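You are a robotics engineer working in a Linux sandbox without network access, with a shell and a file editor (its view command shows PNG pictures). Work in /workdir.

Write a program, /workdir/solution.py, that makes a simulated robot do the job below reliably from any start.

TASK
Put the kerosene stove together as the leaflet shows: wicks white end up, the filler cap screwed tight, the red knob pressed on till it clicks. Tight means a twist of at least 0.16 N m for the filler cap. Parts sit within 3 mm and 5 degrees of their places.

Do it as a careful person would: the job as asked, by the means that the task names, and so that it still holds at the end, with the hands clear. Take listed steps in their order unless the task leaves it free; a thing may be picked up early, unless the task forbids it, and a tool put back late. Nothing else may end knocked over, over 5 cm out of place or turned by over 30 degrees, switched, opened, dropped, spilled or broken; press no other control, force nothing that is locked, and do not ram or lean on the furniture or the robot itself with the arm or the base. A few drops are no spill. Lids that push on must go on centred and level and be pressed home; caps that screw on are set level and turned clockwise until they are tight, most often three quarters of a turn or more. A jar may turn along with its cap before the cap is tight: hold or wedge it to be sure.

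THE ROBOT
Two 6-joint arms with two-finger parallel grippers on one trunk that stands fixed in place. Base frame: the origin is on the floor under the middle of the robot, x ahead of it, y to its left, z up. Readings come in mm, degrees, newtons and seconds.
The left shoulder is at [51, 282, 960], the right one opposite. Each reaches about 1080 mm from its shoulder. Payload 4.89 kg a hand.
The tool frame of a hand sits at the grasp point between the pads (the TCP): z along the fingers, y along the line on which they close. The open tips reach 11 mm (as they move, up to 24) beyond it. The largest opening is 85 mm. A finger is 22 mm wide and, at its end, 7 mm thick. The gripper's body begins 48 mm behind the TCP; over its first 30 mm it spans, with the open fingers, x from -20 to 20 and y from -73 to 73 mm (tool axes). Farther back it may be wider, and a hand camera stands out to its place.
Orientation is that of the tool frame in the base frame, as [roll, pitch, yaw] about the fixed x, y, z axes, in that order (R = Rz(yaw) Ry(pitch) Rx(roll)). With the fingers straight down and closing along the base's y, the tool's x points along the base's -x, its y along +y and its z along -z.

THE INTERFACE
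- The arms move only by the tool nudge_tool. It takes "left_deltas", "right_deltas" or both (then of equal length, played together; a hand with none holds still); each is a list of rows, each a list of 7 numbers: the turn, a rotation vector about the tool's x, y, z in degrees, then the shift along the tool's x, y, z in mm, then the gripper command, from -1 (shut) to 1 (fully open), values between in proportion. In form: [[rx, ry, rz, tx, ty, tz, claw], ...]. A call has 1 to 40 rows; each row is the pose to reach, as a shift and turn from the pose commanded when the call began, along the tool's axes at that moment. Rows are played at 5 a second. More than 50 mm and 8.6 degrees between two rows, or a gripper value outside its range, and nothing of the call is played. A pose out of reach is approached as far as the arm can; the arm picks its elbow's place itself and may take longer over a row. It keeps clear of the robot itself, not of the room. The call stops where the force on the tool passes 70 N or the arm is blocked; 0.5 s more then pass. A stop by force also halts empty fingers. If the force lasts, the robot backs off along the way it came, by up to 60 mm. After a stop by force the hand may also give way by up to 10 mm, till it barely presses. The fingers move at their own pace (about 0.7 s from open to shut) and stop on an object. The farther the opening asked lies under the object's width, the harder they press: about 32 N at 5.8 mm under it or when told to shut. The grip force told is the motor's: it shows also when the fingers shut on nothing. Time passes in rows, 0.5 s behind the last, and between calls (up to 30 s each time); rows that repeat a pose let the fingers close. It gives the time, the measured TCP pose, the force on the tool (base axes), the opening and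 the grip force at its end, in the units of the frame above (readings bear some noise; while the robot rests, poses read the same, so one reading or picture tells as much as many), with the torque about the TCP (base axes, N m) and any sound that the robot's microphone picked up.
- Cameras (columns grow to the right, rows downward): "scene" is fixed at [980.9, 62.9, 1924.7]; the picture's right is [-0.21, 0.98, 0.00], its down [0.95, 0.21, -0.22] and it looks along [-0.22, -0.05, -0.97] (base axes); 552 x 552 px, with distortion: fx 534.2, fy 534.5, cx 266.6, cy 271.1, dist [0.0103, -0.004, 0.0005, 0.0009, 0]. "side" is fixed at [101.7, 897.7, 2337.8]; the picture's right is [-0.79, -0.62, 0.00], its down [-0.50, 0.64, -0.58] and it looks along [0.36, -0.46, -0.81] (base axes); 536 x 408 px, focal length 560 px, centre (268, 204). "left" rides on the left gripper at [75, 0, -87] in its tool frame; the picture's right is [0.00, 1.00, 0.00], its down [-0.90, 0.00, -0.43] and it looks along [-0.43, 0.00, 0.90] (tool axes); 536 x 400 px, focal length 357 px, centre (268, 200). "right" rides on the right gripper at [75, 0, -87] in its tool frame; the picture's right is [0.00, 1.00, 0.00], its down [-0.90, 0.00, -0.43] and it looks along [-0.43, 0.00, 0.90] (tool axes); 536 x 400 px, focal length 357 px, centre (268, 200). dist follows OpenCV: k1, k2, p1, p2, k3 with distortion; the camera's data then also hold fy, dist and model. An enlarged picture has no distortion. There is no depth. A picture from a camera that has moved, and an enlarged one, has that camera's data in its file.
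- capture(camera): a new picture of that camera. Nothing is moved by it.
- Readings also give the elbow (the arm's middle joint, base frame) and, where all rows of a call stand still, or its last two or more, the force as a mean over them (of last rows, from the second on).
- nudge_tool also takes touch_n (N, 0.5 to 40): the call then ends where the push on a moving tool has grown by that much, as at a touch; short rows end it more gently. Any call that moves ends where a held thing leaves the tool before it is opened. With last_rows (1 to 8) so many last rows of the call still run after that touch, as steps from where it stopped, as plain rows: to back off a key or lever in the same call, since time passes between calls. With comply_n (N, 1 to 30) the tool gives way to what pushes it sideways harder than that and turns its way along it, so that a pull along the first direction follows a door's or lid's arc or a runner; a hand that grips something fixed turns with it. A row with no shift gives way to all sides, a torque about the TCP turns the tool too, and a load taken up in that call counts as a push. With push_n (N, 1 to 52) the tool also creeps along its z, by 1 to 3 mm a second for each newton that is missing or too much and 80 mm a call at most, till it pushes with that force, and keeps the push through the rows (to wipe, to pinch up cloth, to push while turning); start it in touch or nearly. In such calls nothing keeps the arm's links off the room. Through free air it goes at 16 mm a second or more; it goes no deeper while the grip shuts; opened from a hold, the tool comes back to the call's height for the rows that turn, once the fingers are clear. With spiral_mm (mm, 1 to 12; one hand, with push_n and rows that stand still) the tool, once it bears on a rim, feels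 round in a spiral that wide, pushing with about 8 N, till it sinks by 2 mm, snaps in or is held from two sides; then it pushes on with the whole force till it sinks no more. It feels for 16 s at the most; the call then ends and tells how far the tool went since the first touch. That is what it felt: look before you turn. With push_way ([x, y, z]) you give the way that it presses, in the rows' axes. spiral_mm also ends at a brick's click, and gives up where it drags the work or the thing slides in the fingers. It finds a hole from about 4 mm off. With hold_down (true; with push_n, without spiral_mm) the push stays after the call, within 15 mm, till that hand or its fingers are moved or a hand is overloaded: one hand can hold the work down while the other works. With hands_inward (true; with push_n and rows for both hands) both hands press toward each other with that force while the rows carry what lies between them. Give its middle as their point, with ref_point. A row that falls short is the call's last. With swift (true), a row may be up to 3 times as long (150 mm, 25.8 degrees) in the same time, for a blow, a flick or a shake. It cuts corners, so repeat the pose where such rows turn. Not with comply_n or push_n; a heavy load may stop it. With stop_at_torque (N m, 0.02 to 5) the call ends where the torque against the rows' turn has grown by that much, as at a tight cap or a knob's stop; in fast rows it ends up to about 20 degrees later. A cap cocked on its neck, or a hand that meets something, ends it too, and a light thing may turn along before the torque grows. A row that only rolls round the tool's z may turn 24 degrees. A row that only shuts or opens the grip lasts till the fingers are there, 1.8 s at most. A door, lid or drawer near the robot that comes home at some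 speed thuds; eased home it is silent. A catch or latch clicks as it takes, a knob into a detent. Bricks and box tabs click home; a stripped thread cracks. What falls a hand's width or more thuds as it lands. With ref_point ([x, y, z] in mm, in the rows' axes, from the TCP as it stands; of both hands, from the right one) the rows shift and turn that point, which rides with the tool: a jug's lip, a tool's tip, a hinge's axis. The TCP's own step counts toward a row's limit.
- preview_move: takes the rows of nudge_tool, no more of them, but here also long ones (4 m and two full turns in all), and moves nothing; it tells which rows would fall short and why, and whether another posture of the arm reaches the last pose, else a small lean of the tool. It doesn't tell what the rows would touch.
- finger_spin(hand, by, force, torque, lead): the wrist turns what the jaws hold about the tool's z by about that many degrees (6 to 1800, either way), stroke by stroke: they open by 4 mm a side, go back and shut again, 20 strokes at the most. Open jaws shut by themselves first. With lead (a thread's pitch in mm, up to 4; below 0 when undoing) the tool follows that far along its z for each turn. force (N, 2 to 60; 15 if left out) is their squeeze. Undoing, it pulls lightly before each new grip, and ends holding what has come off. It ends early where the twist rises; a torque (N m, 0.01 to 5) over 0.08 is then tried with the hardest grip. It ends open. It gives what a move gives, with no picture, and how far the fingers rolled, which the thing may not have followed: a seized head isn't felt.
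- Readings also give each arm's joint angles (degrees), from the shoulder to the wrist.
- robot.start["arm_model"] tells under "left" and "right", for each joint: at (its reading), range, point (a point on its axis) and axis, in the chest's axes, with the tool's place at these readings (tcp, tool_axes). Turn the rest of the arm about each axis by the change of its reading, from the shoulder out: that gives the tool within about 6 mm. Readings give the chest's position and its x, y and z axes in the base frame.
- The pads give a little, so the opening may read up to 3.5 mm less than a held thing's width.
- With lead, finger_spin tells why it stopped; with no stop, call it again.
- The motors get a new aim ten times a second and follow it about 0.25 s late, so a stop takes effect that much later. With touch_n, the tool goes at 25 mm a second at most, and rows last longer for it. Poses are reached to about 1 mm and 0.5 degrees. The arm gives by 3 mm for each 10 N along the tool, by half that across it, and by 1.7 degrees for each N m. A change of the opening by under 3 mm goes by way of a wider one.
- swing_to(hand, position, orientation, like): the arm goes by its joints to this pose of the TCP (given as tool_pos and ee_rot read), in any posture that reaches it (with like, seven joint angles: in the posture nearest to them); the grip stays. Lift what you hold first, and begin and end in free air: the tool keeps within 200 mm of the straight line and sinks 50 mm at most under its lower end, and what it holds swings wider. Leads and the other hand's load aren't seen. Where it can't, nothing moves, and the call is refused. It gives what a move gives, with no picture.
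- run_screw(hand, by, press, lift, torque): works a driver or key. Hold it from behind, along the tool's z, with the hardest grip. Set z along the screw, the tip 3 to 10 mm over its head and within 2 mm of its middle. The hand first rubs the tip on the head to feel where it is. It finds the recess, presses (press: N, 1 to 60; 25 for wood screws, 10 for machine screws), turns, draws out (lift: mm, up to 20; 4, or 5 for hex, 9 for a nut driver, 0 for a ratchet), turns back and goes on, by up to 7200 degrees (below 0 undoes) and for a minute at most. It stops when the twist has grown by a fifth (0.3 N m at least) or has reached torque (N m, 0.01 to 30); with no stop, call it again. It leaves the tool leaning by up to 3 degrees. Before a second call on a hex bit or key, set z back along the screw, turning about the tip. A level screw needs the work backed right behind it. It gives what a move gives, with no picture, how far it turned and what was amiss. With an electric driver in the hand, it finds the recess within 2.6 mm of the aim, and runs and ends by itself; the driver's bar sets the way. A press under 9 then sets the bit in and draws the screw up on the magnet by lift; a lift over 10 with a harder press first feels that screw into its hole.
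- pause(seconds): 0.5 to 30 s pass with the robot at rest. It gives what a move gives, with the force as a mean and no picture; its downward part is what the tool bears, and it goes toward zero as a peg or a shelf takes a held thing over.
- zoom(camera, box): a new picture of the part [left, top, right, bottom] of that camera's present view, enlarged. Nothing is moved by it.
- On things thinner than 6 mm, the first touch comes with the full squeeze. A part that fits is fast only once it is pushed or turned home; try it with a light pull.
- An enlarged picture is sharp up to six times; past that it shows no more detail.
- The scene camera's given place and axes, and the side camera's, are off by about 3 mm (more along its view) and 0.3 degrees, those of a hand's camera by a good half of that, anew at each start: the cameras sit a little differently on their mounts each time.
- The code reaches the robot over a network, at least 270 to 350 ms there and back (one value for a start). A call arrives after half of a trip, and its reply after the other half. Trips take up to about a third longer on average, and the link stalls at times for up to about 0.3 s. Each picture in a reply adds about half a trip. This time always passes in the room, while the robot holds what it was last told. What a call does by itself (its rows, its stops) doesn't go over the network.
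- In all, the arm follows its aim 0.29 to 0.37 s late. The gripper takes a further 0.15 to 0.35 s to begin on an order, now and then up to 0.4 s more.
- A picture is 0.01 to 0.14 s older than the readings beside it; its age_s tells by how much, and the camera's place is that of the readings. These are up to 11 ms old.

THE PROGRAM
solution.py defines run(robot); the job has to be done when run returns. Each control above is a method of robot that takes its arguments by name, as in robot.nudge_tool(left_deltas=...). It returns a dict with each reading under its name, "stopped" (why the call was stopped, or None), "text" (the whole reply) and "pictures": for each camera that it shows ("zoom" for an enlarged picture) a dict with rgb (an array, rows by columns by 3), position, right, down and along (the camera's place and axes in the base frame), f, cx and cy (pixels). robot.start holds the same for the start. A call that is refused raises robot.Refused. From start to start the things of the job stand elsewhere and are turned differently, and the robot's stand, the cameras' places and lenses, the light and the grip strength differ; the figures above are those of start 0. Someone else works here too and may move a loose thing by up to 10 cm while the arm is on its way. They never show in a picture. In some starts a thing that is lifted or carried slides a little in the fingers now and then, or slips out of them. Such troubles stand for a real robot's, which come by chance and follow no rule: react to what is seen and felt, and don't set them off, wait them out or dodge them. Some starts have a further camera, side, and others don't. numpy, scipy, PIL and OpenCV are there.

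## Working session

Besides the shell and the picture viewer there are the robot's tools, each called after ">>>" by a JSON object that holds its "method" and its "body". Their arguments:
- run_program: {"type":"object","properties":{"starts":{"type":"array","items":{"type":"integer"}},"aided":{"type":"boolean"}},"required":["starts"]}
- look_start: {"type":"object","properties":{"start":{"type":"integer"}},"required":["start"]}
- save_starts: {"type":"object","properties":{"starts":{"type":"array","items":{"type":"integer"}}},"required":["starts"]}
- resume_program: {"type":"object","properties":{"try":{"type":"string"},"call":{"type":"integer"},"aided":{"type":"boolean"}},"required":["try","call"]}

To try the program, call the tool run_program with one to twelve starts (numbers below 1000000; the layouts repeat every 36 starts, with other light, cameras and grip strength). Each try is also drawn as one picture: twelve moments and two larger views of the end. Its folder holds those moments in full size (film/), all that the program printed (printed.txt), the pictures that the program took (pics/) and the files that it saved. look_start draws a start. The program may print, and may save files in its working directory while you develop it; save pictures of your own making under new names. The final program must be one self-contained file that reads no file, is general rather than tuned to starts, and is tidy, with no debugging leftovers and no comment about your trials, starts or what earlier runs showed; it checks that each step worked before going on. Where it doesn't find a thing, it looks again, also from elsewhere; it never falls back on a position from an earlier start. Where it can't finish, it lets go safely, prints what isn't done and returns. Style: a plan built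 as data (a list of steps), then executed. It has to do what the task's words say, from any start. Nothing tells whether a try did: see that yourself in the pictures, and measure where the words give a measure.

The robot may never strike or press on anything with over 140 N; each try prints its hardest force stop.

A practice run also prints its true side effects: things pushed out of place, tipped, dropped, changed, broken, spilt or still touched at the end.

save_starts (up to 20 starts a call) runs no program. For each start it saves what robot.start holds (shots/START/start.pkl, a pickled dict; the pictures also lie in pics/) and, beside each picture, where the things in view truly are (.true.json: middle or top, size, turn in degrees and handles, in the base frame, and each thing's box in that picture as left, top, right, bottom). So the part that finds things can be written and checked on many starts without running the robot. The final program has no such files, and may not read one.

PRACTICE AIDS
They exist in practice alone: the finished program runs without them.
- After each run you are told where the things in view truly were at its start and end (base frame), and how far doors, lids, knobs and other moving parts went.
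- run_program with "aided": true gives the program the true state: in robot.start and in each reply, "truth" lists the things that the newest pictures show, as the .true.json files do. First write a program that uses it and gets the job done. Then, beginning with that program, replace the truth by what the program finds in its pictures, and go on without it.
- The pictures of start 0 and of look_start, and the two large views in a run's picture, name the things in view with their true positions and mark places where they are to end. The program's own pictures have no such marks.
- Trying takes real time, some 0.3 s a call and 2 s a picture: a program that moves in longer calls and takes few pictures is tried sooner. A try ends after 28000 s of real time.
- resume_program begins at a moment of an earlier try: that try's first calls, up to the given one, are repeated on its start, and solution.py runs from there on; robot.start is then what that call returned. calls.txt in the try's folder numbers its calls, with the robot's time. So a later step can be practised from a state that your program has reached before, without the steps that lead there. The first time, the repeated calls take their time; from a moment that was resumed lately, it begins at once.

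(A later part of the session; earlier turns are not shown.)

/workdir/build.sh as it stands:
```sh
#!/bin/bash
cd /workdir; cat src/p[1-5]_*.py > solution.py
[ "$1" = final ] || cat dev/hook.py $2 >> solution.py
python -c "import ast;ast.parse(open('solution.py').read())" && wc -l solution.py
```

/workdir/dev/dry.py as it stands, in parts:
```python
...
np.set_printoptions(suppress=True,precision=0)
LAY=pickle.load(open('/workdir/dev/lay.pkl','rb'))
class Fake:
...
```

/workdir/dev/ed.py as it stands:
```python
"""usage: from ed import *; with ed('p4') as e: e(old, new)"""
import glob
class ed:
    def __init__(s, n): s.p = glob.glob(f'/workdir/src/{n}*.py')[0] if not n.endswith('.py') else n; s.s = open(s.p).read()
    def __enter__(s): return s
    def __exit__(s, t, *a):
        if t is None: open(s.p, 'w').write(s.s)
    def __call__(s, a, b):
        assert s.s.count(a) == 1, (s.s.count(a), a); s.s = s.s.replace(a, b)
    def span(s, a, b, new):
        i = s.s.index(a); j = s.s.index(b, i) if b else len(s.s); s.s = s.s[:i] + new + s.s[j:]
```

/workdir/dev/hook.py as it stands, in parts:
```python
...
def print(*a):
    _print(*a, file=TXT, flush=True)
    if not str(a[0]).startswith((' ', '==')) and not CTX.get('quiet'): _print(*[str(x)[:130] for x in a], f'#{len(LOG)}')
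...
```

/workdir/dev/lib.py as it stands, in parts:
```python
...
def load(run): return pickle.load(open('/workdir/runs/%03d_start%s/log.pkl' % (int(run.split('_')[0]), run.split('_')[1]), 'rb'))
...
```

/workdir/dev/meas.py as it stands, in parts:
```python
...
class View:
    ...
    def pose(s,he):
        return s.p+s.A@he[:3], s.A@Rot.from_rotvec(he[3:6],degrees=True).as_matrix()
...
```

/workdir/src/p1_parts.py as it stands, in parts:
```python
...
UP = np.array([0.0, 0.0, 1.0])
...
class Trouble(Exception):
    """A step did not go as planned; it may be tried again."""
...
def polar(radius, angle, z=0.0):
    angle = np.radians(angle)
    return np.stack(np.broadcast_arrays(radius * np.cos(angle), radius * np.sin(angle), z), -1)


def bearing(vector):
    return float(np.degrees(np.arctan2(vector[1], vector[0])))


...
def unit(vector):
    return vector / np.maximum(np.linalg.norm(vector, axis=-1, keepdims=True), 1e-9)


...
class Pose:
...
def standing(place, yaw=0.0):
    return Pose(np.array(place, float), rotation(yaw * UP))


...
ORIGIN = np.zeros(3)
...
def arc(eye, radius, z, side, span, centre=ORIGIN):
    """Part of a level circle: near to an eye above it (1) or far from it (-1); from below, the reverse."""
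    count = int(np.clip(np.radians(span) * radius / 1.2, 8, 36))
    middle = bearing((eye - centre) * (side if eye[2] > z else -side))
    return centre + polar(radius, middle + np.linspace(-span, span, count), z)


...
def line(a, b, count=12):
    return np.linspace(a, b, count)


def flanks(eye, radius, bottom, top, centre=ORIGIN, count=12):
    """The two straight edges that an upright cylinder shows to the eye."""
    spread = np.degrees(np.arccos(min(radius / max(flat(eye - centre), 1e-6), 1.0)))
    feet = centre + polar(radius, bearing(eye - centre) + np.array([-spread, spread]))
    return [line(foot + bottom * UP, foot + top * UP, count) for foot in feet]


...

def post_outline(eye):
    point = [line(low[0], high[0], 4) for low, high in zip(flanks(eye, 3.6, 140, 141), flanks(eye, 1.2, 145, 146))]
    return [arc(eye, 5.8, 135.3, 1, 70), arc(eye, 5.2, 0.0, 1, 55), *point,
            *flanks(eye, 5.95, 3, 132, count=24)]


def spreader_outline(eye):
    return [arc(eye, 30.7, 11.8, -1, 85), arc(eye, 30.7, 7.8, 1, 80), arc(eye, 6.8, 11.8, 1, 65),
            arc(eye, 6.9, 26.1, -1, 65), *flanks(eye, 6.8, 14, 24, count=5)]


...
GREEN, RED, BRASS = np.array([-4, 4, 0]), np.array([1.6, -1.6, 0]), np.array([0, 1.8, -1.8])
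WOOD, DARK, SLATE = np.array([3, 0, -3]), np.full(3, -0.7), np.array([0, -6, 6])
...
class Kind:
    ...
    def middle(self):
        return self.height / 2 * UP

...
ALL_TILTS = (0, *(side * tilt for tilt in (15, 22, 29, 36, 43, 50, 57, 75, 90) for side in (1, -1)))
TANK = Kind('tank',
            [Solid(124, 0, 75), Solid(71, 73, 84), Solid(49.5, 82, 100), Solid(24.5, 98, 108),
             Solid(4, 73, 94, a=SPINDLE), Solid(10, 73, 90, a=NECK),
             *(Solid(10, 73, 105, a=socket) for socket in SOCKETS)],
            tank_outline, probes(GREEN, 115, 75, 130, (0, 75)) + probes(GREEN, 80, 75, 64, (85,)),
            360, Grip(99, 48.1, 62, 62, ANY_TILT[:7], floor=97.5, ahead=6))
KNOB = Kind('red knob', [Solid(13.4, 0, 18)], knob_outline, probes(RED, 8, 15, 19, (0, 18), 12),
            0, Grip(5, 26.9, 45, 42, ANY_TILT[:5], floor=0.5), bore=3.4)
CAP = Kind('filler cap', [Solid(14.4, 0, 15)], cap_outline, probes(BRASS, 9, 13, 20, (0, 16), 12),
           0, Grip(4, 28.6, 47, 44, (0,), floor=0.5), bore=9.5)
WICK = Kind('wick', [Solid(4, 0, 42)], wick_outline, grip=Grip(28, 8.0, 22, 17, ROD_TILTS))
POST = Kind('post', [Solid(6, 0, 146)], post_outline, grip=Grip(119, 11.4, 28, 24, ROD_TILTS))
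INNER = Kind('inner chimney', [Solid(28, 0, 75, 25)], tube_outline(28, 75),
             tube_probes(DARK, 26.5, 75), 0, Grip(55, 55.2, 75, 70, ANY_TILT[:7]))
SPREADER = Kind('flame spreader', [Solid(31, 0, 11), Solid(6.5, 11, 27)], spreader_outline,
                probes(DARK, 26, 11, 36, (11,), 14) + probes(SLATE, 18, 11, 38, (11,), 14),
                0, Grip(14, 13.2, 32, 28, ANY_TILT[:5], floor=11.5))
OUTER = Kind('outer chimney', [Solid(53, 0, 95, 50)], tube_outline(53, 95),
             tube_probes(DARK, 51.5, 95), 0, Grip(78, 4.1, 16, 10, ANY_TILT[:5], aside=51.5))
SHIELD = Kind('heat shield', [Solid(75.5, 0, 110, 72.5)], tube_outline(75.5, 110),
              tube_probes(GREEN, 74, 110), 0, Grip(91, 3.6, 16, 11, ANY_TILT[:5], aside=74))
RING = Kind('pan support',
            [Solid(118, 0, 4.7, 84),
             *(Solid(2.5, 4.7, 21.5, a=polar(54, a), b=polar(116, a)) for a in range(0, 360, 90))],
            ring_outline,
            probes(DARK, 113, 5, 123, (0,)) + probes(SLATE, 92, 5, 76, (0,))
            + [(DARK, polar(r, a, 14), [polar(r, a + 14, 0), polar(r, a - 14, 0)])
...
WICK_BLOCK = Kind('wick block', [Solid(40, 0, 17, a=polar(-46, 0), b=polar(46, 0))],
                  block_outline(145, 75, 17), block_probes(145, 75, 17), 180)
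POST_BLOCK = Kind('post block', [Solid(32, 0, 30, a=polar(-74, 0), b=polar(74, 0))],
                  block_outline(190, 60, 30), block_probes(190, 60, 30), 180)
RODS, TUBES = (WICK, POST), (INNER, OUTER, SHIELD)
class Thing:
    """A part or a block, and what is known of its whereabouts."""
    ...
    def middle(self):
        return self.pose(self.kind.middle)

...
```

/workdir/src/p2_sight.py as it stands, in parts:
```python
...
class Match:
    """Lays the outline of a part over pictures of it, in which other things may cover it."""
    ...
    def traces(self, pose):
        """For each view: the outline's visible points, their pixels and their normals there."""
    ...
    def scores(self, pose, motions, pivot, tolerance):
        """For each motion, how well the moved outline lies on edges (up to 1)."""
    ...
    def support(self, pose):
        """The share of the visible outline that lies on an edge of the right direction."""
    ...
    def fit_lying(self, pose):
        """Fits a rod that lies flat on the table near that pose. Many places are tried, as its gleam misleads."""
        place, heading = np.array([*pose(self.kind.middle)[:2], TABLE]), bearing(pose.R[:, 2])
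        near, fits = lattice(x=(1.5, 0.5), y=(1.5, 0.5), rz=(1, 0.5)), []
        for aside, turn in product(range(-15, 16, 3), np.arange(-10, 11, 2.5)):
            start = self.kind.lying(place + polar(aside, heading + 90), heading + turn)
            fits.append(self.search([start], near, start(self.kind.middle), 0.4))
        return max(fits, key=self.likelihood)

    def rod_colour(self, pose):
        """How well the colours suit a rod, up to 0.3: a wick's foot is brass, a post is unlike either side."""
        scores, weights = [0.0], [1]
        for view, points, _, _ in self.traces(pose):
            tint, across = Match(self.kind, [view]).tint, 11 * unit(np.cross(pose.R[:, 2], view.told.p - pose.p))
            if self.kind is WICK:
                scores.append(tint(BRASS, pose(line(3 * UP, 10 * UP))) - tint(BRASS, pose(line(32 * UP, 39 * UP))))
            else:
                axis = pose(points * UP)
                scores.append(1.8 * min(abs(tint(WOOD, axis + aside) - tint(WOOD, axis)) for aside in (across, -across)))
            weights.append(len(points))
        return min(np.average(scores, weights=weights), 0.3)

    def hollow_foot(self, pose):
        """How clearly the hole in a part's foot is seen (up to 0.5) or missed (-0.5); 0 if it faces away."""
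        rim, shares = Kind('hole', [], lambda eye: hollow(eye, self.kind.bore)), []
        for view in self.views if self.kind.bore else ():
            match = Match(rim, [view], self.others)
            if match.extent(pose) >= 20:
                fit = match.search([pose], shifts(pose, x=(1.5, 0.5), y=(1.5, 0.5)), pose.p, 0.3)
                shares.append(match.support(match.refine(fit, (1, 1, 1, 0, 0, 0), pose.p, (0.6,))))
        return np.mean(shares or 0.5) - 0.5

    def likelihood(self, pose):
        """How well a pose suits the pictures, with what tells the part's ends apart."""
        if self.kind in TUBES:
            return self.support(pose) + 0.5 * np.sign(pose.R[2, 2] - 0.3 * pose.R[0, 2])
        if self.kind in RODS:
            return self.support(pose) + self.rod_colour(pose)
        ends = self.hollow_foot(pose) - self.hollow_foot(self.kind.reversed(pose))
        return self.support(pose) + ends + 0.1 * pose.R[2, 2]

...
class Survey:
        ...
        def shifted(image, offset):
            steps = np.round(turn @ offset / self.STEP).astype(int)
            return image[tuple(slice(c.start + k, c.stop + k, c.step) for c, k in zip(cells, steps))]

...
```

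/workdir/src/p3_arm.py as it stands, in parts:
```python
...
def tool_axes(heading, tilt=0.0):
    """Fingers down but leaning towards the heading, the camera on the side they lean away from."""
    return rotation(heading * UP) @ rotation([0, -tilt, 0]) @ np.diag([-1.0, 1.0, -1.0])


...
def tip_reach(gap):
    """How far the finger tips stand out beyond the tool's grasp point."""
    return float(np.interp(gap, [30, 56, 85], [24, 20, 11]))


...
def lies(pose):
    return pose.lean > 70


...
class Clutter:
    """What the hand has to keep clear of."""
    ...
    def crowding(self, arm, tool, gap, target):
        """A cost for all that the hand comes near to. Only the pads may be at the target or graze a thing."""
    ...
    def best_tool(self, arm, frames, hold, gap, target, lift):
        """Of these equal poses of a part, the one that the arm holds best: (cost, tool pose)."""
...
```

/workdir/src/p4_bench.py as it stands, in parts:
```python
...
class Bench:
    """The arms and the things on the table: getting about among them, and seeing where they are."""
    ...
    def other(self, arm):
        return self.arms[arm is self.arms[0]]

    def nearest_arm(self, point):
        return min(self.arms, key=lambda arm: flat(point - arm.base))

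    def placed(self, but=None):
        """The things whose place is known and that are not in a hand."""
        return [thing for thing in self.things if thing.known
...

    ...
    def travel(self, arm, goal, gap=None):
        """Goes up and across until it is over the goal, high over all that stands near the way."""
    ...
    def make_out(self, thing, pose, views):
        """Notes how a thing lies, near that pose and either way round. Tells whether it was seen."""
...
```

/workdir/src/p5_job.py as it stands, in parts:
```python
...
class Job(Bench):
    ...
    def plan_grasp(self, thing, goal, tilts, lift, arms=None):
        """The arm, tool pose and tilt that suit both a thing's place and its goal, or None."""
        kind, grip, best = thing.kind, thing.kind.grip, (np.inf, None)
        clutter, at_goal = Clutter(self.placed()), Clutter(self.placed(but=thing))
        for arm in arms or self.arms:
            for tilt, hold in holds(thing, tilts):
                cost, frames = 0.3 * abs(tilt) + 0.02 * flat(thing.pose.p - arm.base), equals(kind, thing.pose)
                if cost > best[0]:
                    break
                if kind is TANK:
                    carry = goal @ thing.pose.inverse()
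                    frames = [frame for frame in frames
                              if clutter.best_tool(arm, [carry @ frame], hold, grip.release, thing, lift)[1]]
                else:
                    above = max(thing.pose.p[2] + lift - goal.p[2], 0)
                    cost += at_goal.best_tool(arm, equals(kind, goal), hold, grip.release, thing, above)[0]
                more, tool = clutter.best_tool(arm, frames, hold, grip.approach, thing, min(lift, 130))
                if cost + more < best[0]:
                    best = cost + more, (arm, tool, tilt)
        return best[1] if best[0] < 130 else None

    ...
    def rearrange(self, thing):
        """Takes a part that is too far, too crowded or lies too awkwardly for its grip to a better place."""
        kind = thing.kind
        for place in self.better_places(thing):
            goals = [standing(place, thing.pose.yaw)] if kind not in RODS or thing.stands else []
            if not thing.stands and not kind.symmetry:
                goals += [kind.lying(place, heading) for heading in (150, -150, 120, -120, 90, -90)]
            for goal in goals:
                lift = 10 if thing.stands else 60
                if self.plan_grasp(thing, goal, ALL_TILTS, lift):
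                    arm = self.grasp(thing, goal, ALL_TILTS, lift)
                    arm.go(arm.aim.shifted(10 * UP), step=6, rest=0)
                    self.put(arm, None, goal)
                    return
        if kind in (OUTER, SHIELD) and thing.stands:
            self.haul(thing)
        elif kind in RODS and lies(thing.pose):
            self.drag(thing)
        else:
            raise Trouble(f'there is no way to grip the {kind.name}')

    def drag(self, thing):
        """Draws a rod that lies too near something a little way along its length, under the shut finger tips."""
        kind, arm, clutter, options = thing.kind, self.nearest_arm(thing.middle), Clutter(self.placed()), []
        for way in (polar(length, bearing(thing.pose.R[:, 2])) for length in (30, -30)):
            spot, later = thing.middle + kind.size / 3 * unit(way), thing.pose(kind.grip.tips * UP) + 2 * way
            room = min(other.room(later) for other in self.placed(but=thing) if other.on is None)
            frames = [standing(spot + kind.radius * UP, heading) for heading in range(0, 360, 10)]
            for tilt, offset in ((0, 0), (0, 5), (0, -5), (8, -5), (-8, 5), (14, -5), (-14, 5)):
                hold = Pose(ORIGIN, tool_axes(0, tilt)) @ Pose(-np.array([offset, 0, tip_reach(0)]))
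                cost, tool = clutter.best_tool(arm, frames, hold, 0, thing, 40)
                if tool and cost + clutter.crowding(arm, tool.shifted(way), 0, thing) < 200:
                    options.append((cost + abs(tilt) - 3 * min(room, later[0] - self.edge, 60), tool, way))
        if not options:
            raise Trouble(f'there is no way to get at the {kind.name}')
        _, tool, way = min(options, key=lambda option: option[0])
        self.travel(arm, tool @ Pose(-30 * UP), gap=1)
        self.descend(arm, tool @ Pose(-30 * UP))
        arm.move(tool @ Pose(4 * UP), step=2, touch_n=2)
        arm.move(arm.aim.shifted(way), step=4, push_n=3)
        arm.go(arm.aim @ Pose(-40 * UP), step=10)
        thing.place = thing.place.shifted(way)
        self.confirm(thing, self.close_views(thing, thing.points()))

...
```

View /tmp/v.png

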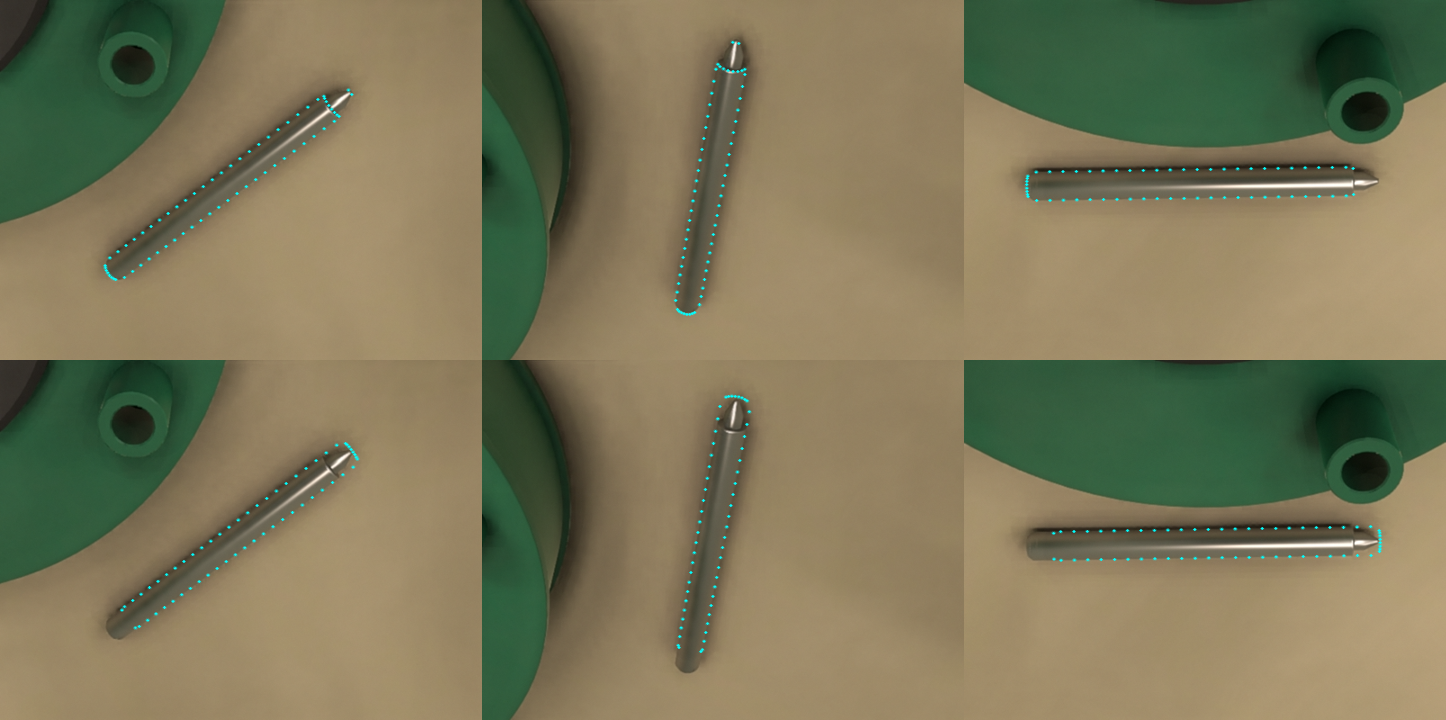

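```bash
cd /workdir; cat > /tmp/e.py <<'E'
import sys; sys.path.insert(0,'/workdir/dev')
from ed import *
with ed('p2') as e:
    e("        return max(fits, key=self.likelihood)\n\n    def rod_colour", "        return max(fits, key=lambda fit: self.support(fit) + self.rod_colour(fit))\n\n    def rod_colour")
    e('''        if self.kind in RODS:
            return self.support(pose) + self.rod_colour(pose)
''', '''        if self.kind is WICK:
            return self.support(pose) + self.rod_colour(pose)
        if self.kind is POST:
            ends = Match(Kind('ends', POST.solids, post_ends), self.views, self.others)
            return self.support(pose) + self.rod_colour(pose) + ends.support(pose)
''')
    e.span("        scores, weights = [0.0], [1]", "    def hollow_foot", '''        scores, weights = [0.0], [1]
        for view, points, _, _ in self.traces(pose):
            tint, axis = Match(self.kind, [view]).tint, pose(points * UP)
            across = 11 * unit(np.cross(pose.R[:, 2], view.told.p - pose.p))
            if self.kind is WICK:
                score = tint(BRASS, pose(line(3 * UP, 10 * UP))) - tint(BRASS, pose(line(32 * UP, 39 * UP)))
            else:
                score = 1.8 * min(abs(tint(WOOD, axis + aside) - tint(WOOD, axis)) for aside in (across, -across))
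            scores.append(score)
            weights.append(len(points))
        return min(np.average(scores, weights=weights), 0.3)

''')
with ed('p1') as e:
    e.span("def post_outline", "def spreader_outline", '''def post_ends(eye):
    point = [line(low[0], high[0], 4) for low, high in zip(flanks(eye, 3.6, 140, 141), flanks(eye, 1.2, 145, 146))]
    return [arc(eye, 5.8, 135.3, 1, 70), arc(eye, 5.2, 0.0, 1, 55), *point]


def post_outline(eye):
    return post_ends(eye) + flanks(eye, 5.95, 3, 132, count=24)


''')
with ed('p5') as e:
    e('''                if kind is TANK:
                    carry =''', '''                if kind in RODS and lies(thing.pose):
                    # Both fingers have to be equally high, or one meets the table first.
                    frames = frames[::len(frames) // 2]
                if kind is TANK:
                    carry =''')
    e.span("    def drag(self", "        self.travel(arm, tool @ Pose(-30 * UP), gap=1)", '''    def strokes_needed(self, thing, stroke):
        """How many such strokes it takes to get a rod to where it can be gripped."""
        for count in range(1, 7):
            later = Thing(thing.kind, thing.pose.shifted(count * stroke))
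            room = min(other.room(later.points()).min() for other in self.placed(but=thing) if other.on is None)
            if room < -8 or later.middle[0] < self.edge + 25:
                break
            if self.plan_grasp(later, later.pose, ALL_TILTS, 60):
                return count
        return np.inf

    def drag(self, thing):
        """Draws a rod that lies too near something a little way along its length, under the shut finger tips."""
        kind, arm, clutter, options = thing.kind, self.nearest_arm(thing.middle), Clutter(self.placed()), []
        for way in (polar(length, bearing(thing.pose.R[:, 2])) for length in (30, -30)):
            spot, strokes = thing.middle + kind.size / 3 * unit(way), self.strokes_needed(thing, way)
            frames = [standing(spot + kind.radius * UP, heading) for heading in range(0, 360, 10)]
            for tilt, offset in ((0, 0), (0, 5), (0, -5), (8, -5), (-8, 5), (14, -5), (-14, 5)):
                hold = Pose(ORIGIN, tool_axes(0, tilt)) @ Pose(-np.array([offset, 0, tip_reach(0)]))
                cost, tool = clutter.best_tool(arm, frames, hold, 0, thing, 40)
                if tool and strokes < np.inf and cost + clutter.crowding(arm, tool.shifted(way), 0, thing) < 200:
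                    options.append((cost + abs(tilt) + 200 * strokes, tool, way))
        if not options:
            raise Trouble(f'there is no way to get at the {kind.name}')
        _, tool, way = min(options, key=lambda option: option[0])
''')
E
python /tmp/e.py; cat > /tmp/a.py <<'E'
import sys,time; sys.path.insert(0,'/workdir/dev')
from lib import *
import lib
K={k.name:k for k in (TANK,SHIELD,RING,WICK_BLOCK,POST_BLOCK,KNOB,CAP,SPREADER,OUTER,INNER,WICK,POST)}
for run,ids in (('41_4',[49,67,95,199]),('40_4',[24,55]),('40_6',[26])):
  L=load(run)
  for i in ids:
    e=L[i]; fs=[f for f in e['fits'] if f['kind']=='post']; f=fs[0]; P=Pose(f['p'],f['R']); vs=[view(L,j) for j in f['views']]
    b=Bench.__new__(Bench); b.things=[Thing(K[n],Pose(p,R)) for n,p,R in e['things'] if not (n=='post' and R[2,2]<0.9)]
    t=Thing(POST); t0=time.time(); r=b.make_out(t,P,vs)
    print(run,i,P(POST.middle).round(0),round(P.lean),'->',r,r and (t.middle.round(1),round(t.pose.lean,1),round(bearing(t.pose.R[:,2])),round(Match(POST,vs).support(t.pose),2)),round(time.time()-t0))
  del L
# wicks: all accepted three-view fits
for run in ('41_10','41_9','41_3','41_12','39_217','40_10','40_3'):
  L=load(run); n=0
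  for i,e in enumerate(L):
    fs=[f for f in e['fits'] if f['kind']=='wick' and len(f['views'])==3 and f['views'][0]==i]
    if fs and max(f['s'] for f in fs)>0.55 and n<5:
        n+=1; f=fs[0]; P=Pose(f['p'],f['R']); vs=[view(L,j) for j in f['views']]
        b=Bench.__new__(Bench); b.things=[Thing(K[n],Pose(p,R)) for n,p,R in e['things'] if not (n=='wick' and R[2,2]<0.9)]
        t=Thing(WICK); t0=time.time(); r=b.make_out(t,P,vs)
        print(run,i,P(WICK.middle).round(0),round(P.lean),round(f['s'],2),'->',r,r and (t.middle.round(1),round(t.pose.lean,1),round(bearing(t.pose.R[:,2])),round(Match(WICK,vs,b.things).support(t.pose),2)),round(time.time()-t0))
  del L
E
python /tmp/a.py
```

```text
41_4 49 [693.  91. 728.] 107 -> True (array([687.3,  91.5, 744.8]), 90.0, -115, np.float64(0.77)) 12
41_4 67 [694.  91. 726.] 103 -> True (array([687.4,  91.4, 744.7]), 89.8, -116, np.float64(0.7)) 15
41_4 95 [ 733. -252.  760.] 88 -> False False 10
41_4 199 [687.  91. 746.] 89 -> True (array([686.6,  91.2, 746.5]), 89.2, -116, np.float64(0.71)) 19
40_4 24 [983. 137. 747.] 90 -> True (array([983. , 136.5, 746.8]), 89.8, 130, np.float64(0.71)) 14
40_4 55 [978. 151. 777.] 97 -> False False 11
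40_6 26 [990.  72. 747.] 90 -> True (array([994.8,  70.7, 743.1]), 89.4, 111, np.float64(0.6)) 19
41_10 25 [ 737. -183.  744.] 83 0.18 -> True (array([ 730.8, -176.5,  744.2]), 91.2, -19, np.float64(0.72)) 14
41_10 50 [ 731. -177.  744.] 91 0.83 -> True (array([ 730.5, -176.6,  744.5]), 91.6, -19, np.float64(0.84)) 7
41_10 53 [ 703. -166.  743.] 90 0.3 -> True (array([ 714.5, -169.1,  744.1]), 89.7, -23, np.float64(0.75)) 10
41_10 56 [ 687. -157.  743.] 91 0.35 -> True (array([ 698. , -160.9,  744.6]), 92.2, -22, np.float64(0.76)) 10
41_10 59 [ 669. -148.  744.] 89 0.59 -> True (array([ 680.2, -153. ,  744.3]), 91.3, -22, np.float64(0.83)) 11
41_9 25 [708.   4. 744.] 89 0.49 -> True (array([709.4,   5. , 744.5]), 89.1, 119, np.float64(0.76)) 11
41_9 50 [710.   5. 743.] 88 0.69 -> True (array([709.6,   5.2, 743.2]), 87.9, 119, np.float64(0.69)) 13
41_9 53 [696.  31. 743.] 88 0.3 -> True (array([699.4,  26.5, 744.4]), 90.2, 119, np.float64(0.73)) 15
41_9 56 [686.  52. 743.] 87 0.53 -> True (array([687.1,  52.4, 744.8]), 89.7, 119, np.float64(0.72)) 14
41_9 59 [687.  52. 745.] 90 0.74 -> True (array([687.3,  52.4, 744.6]), 90.0, 119, np.float64(0.74)) 13
41_3 26 [ 702. -141.  744.] 88 0.68 -> True (array([ 702. , -140.8,  743.9]), 88.2, -36, np.float64(0.7)) 21
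41_3 51 [ 702. -141.  745.] 90 0.61 -> True (array([ 702.1, -140.9,  744.8]), 90.0, -35, np.float64(0.6)) 18
41_3 54 [ 679. -124.  743.] 87 0.51 -> True (array([ 679.3, -123.2,  743.9]), 88.1, -36, np.float64(0.69)) 18
41_3 57 [ 656. -107.  744.] 89 0.71 -> True (array([ 656.7, -107.3,  744.4]), 91.3, -35, np.float64(0.81)) 12
41_3 60 [ 681. -124.  744.] 90 0.32 -> True (array([ 677.2, -119.5,  744.3]), 86.9, -37, np.float64(0.64)) 16
41_12 27 [656. -60. 744.] 92 0.31 -> True (array([657.2, -58.4, 743.8]), 88.6, -63, np.float64(0.74)) 20
41_12 53 [657. -59. 744.] 89 0.67 -> True (array([657.2, -58.8, 743.9]), 87.7, -63, np.float64(0.71)) 20
41_12 56 [644. -33. 744.] 87 0.24 -> True (array([648.1, -35.2, 744.1]), 88.5, -63, np.float64(0.78)) 11
41_12 59 [662. -61. 744.] 91 0.2 -> True (array([661.5, -57.4, 744. ]), 92.1, -61, np.float64(0.72)) 18
41_12 62 [649. -29. 741.] 85 0.3 -> True (array([650.4, -33.7, 743.9]), 88.1, -63, np.float64(0.73)) 19
39_217 20 [ 796. -198.  744.] 89 0.71 -> True (array([ 796. , -197.6,  743.9]), 88.4, -89, np.float64(0.73)) 21
39_217 77 [789. -29. 837.] 1 0.89 -> True (array([788.9, -29. , 836.8]), 0.5, 149, np.float64(0.89)) 1
39_217 80 [789. -29. 837.] 0 0.88 -> False False 4
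39_217 97 [ 796. -198.  744.] 88 0.77 -> True (array([ 795.8, -197.7,  743.8]), 87.7, -89, np.float64(0.77)) 13
40_10 25 [ 695. -163.  743.] 89 0.86 -> True (array([ 695. , -163. ,  743.5]), 88.5, 131, np.float64(0.85)) 11
40_10 50 [ 695. -163.  744.] 88 0.68 -> True (array([ 694.8, -163. ,  743.7]), 87.5, 131, np.float64(0.69)) 17
40_10 76 [ 706. -174.  744.] 88 0.71 -> True (array([ 706. , -173.6,  743.5]), 88.1, 135, np.float64(0.72)) 17
40_10 79 [ 635. -103.  744.] 88 0.0 -> False False 20
40_10 82 [ 651. -114.  744.] 86 0.38 -> True (array([ 654. , -113.4,  743.7]), 89.0, 135, np.float64(0.73)) 18
40_3 27 [ 954. -127.  744.] 88 0.83 -> True (array([ 954.3, -127.3,  743.5]), 87.7, -138, np.float64(0.82)) 11
40_3 52 [ 949. -136.  759.] 159 0.51 -> False False 9
40_3 55 [828. -62. 824.] 34 0.81 -> False False 1
40_3 58 [883. -68. 832.] 26 0.6 -> False False 1
40_3 70 [854. -72. 825.] 38 0.83 -> False False 1
```

```bash
cd /workdir; ./build.sh dev; rm -f runs/03[3-7]_*/log.pkl runs/032*/log.pkl; df -h . | tail -1
```

```text
2083 solution.py
/dev/vda        252G  8.9G   73G  11% /
```

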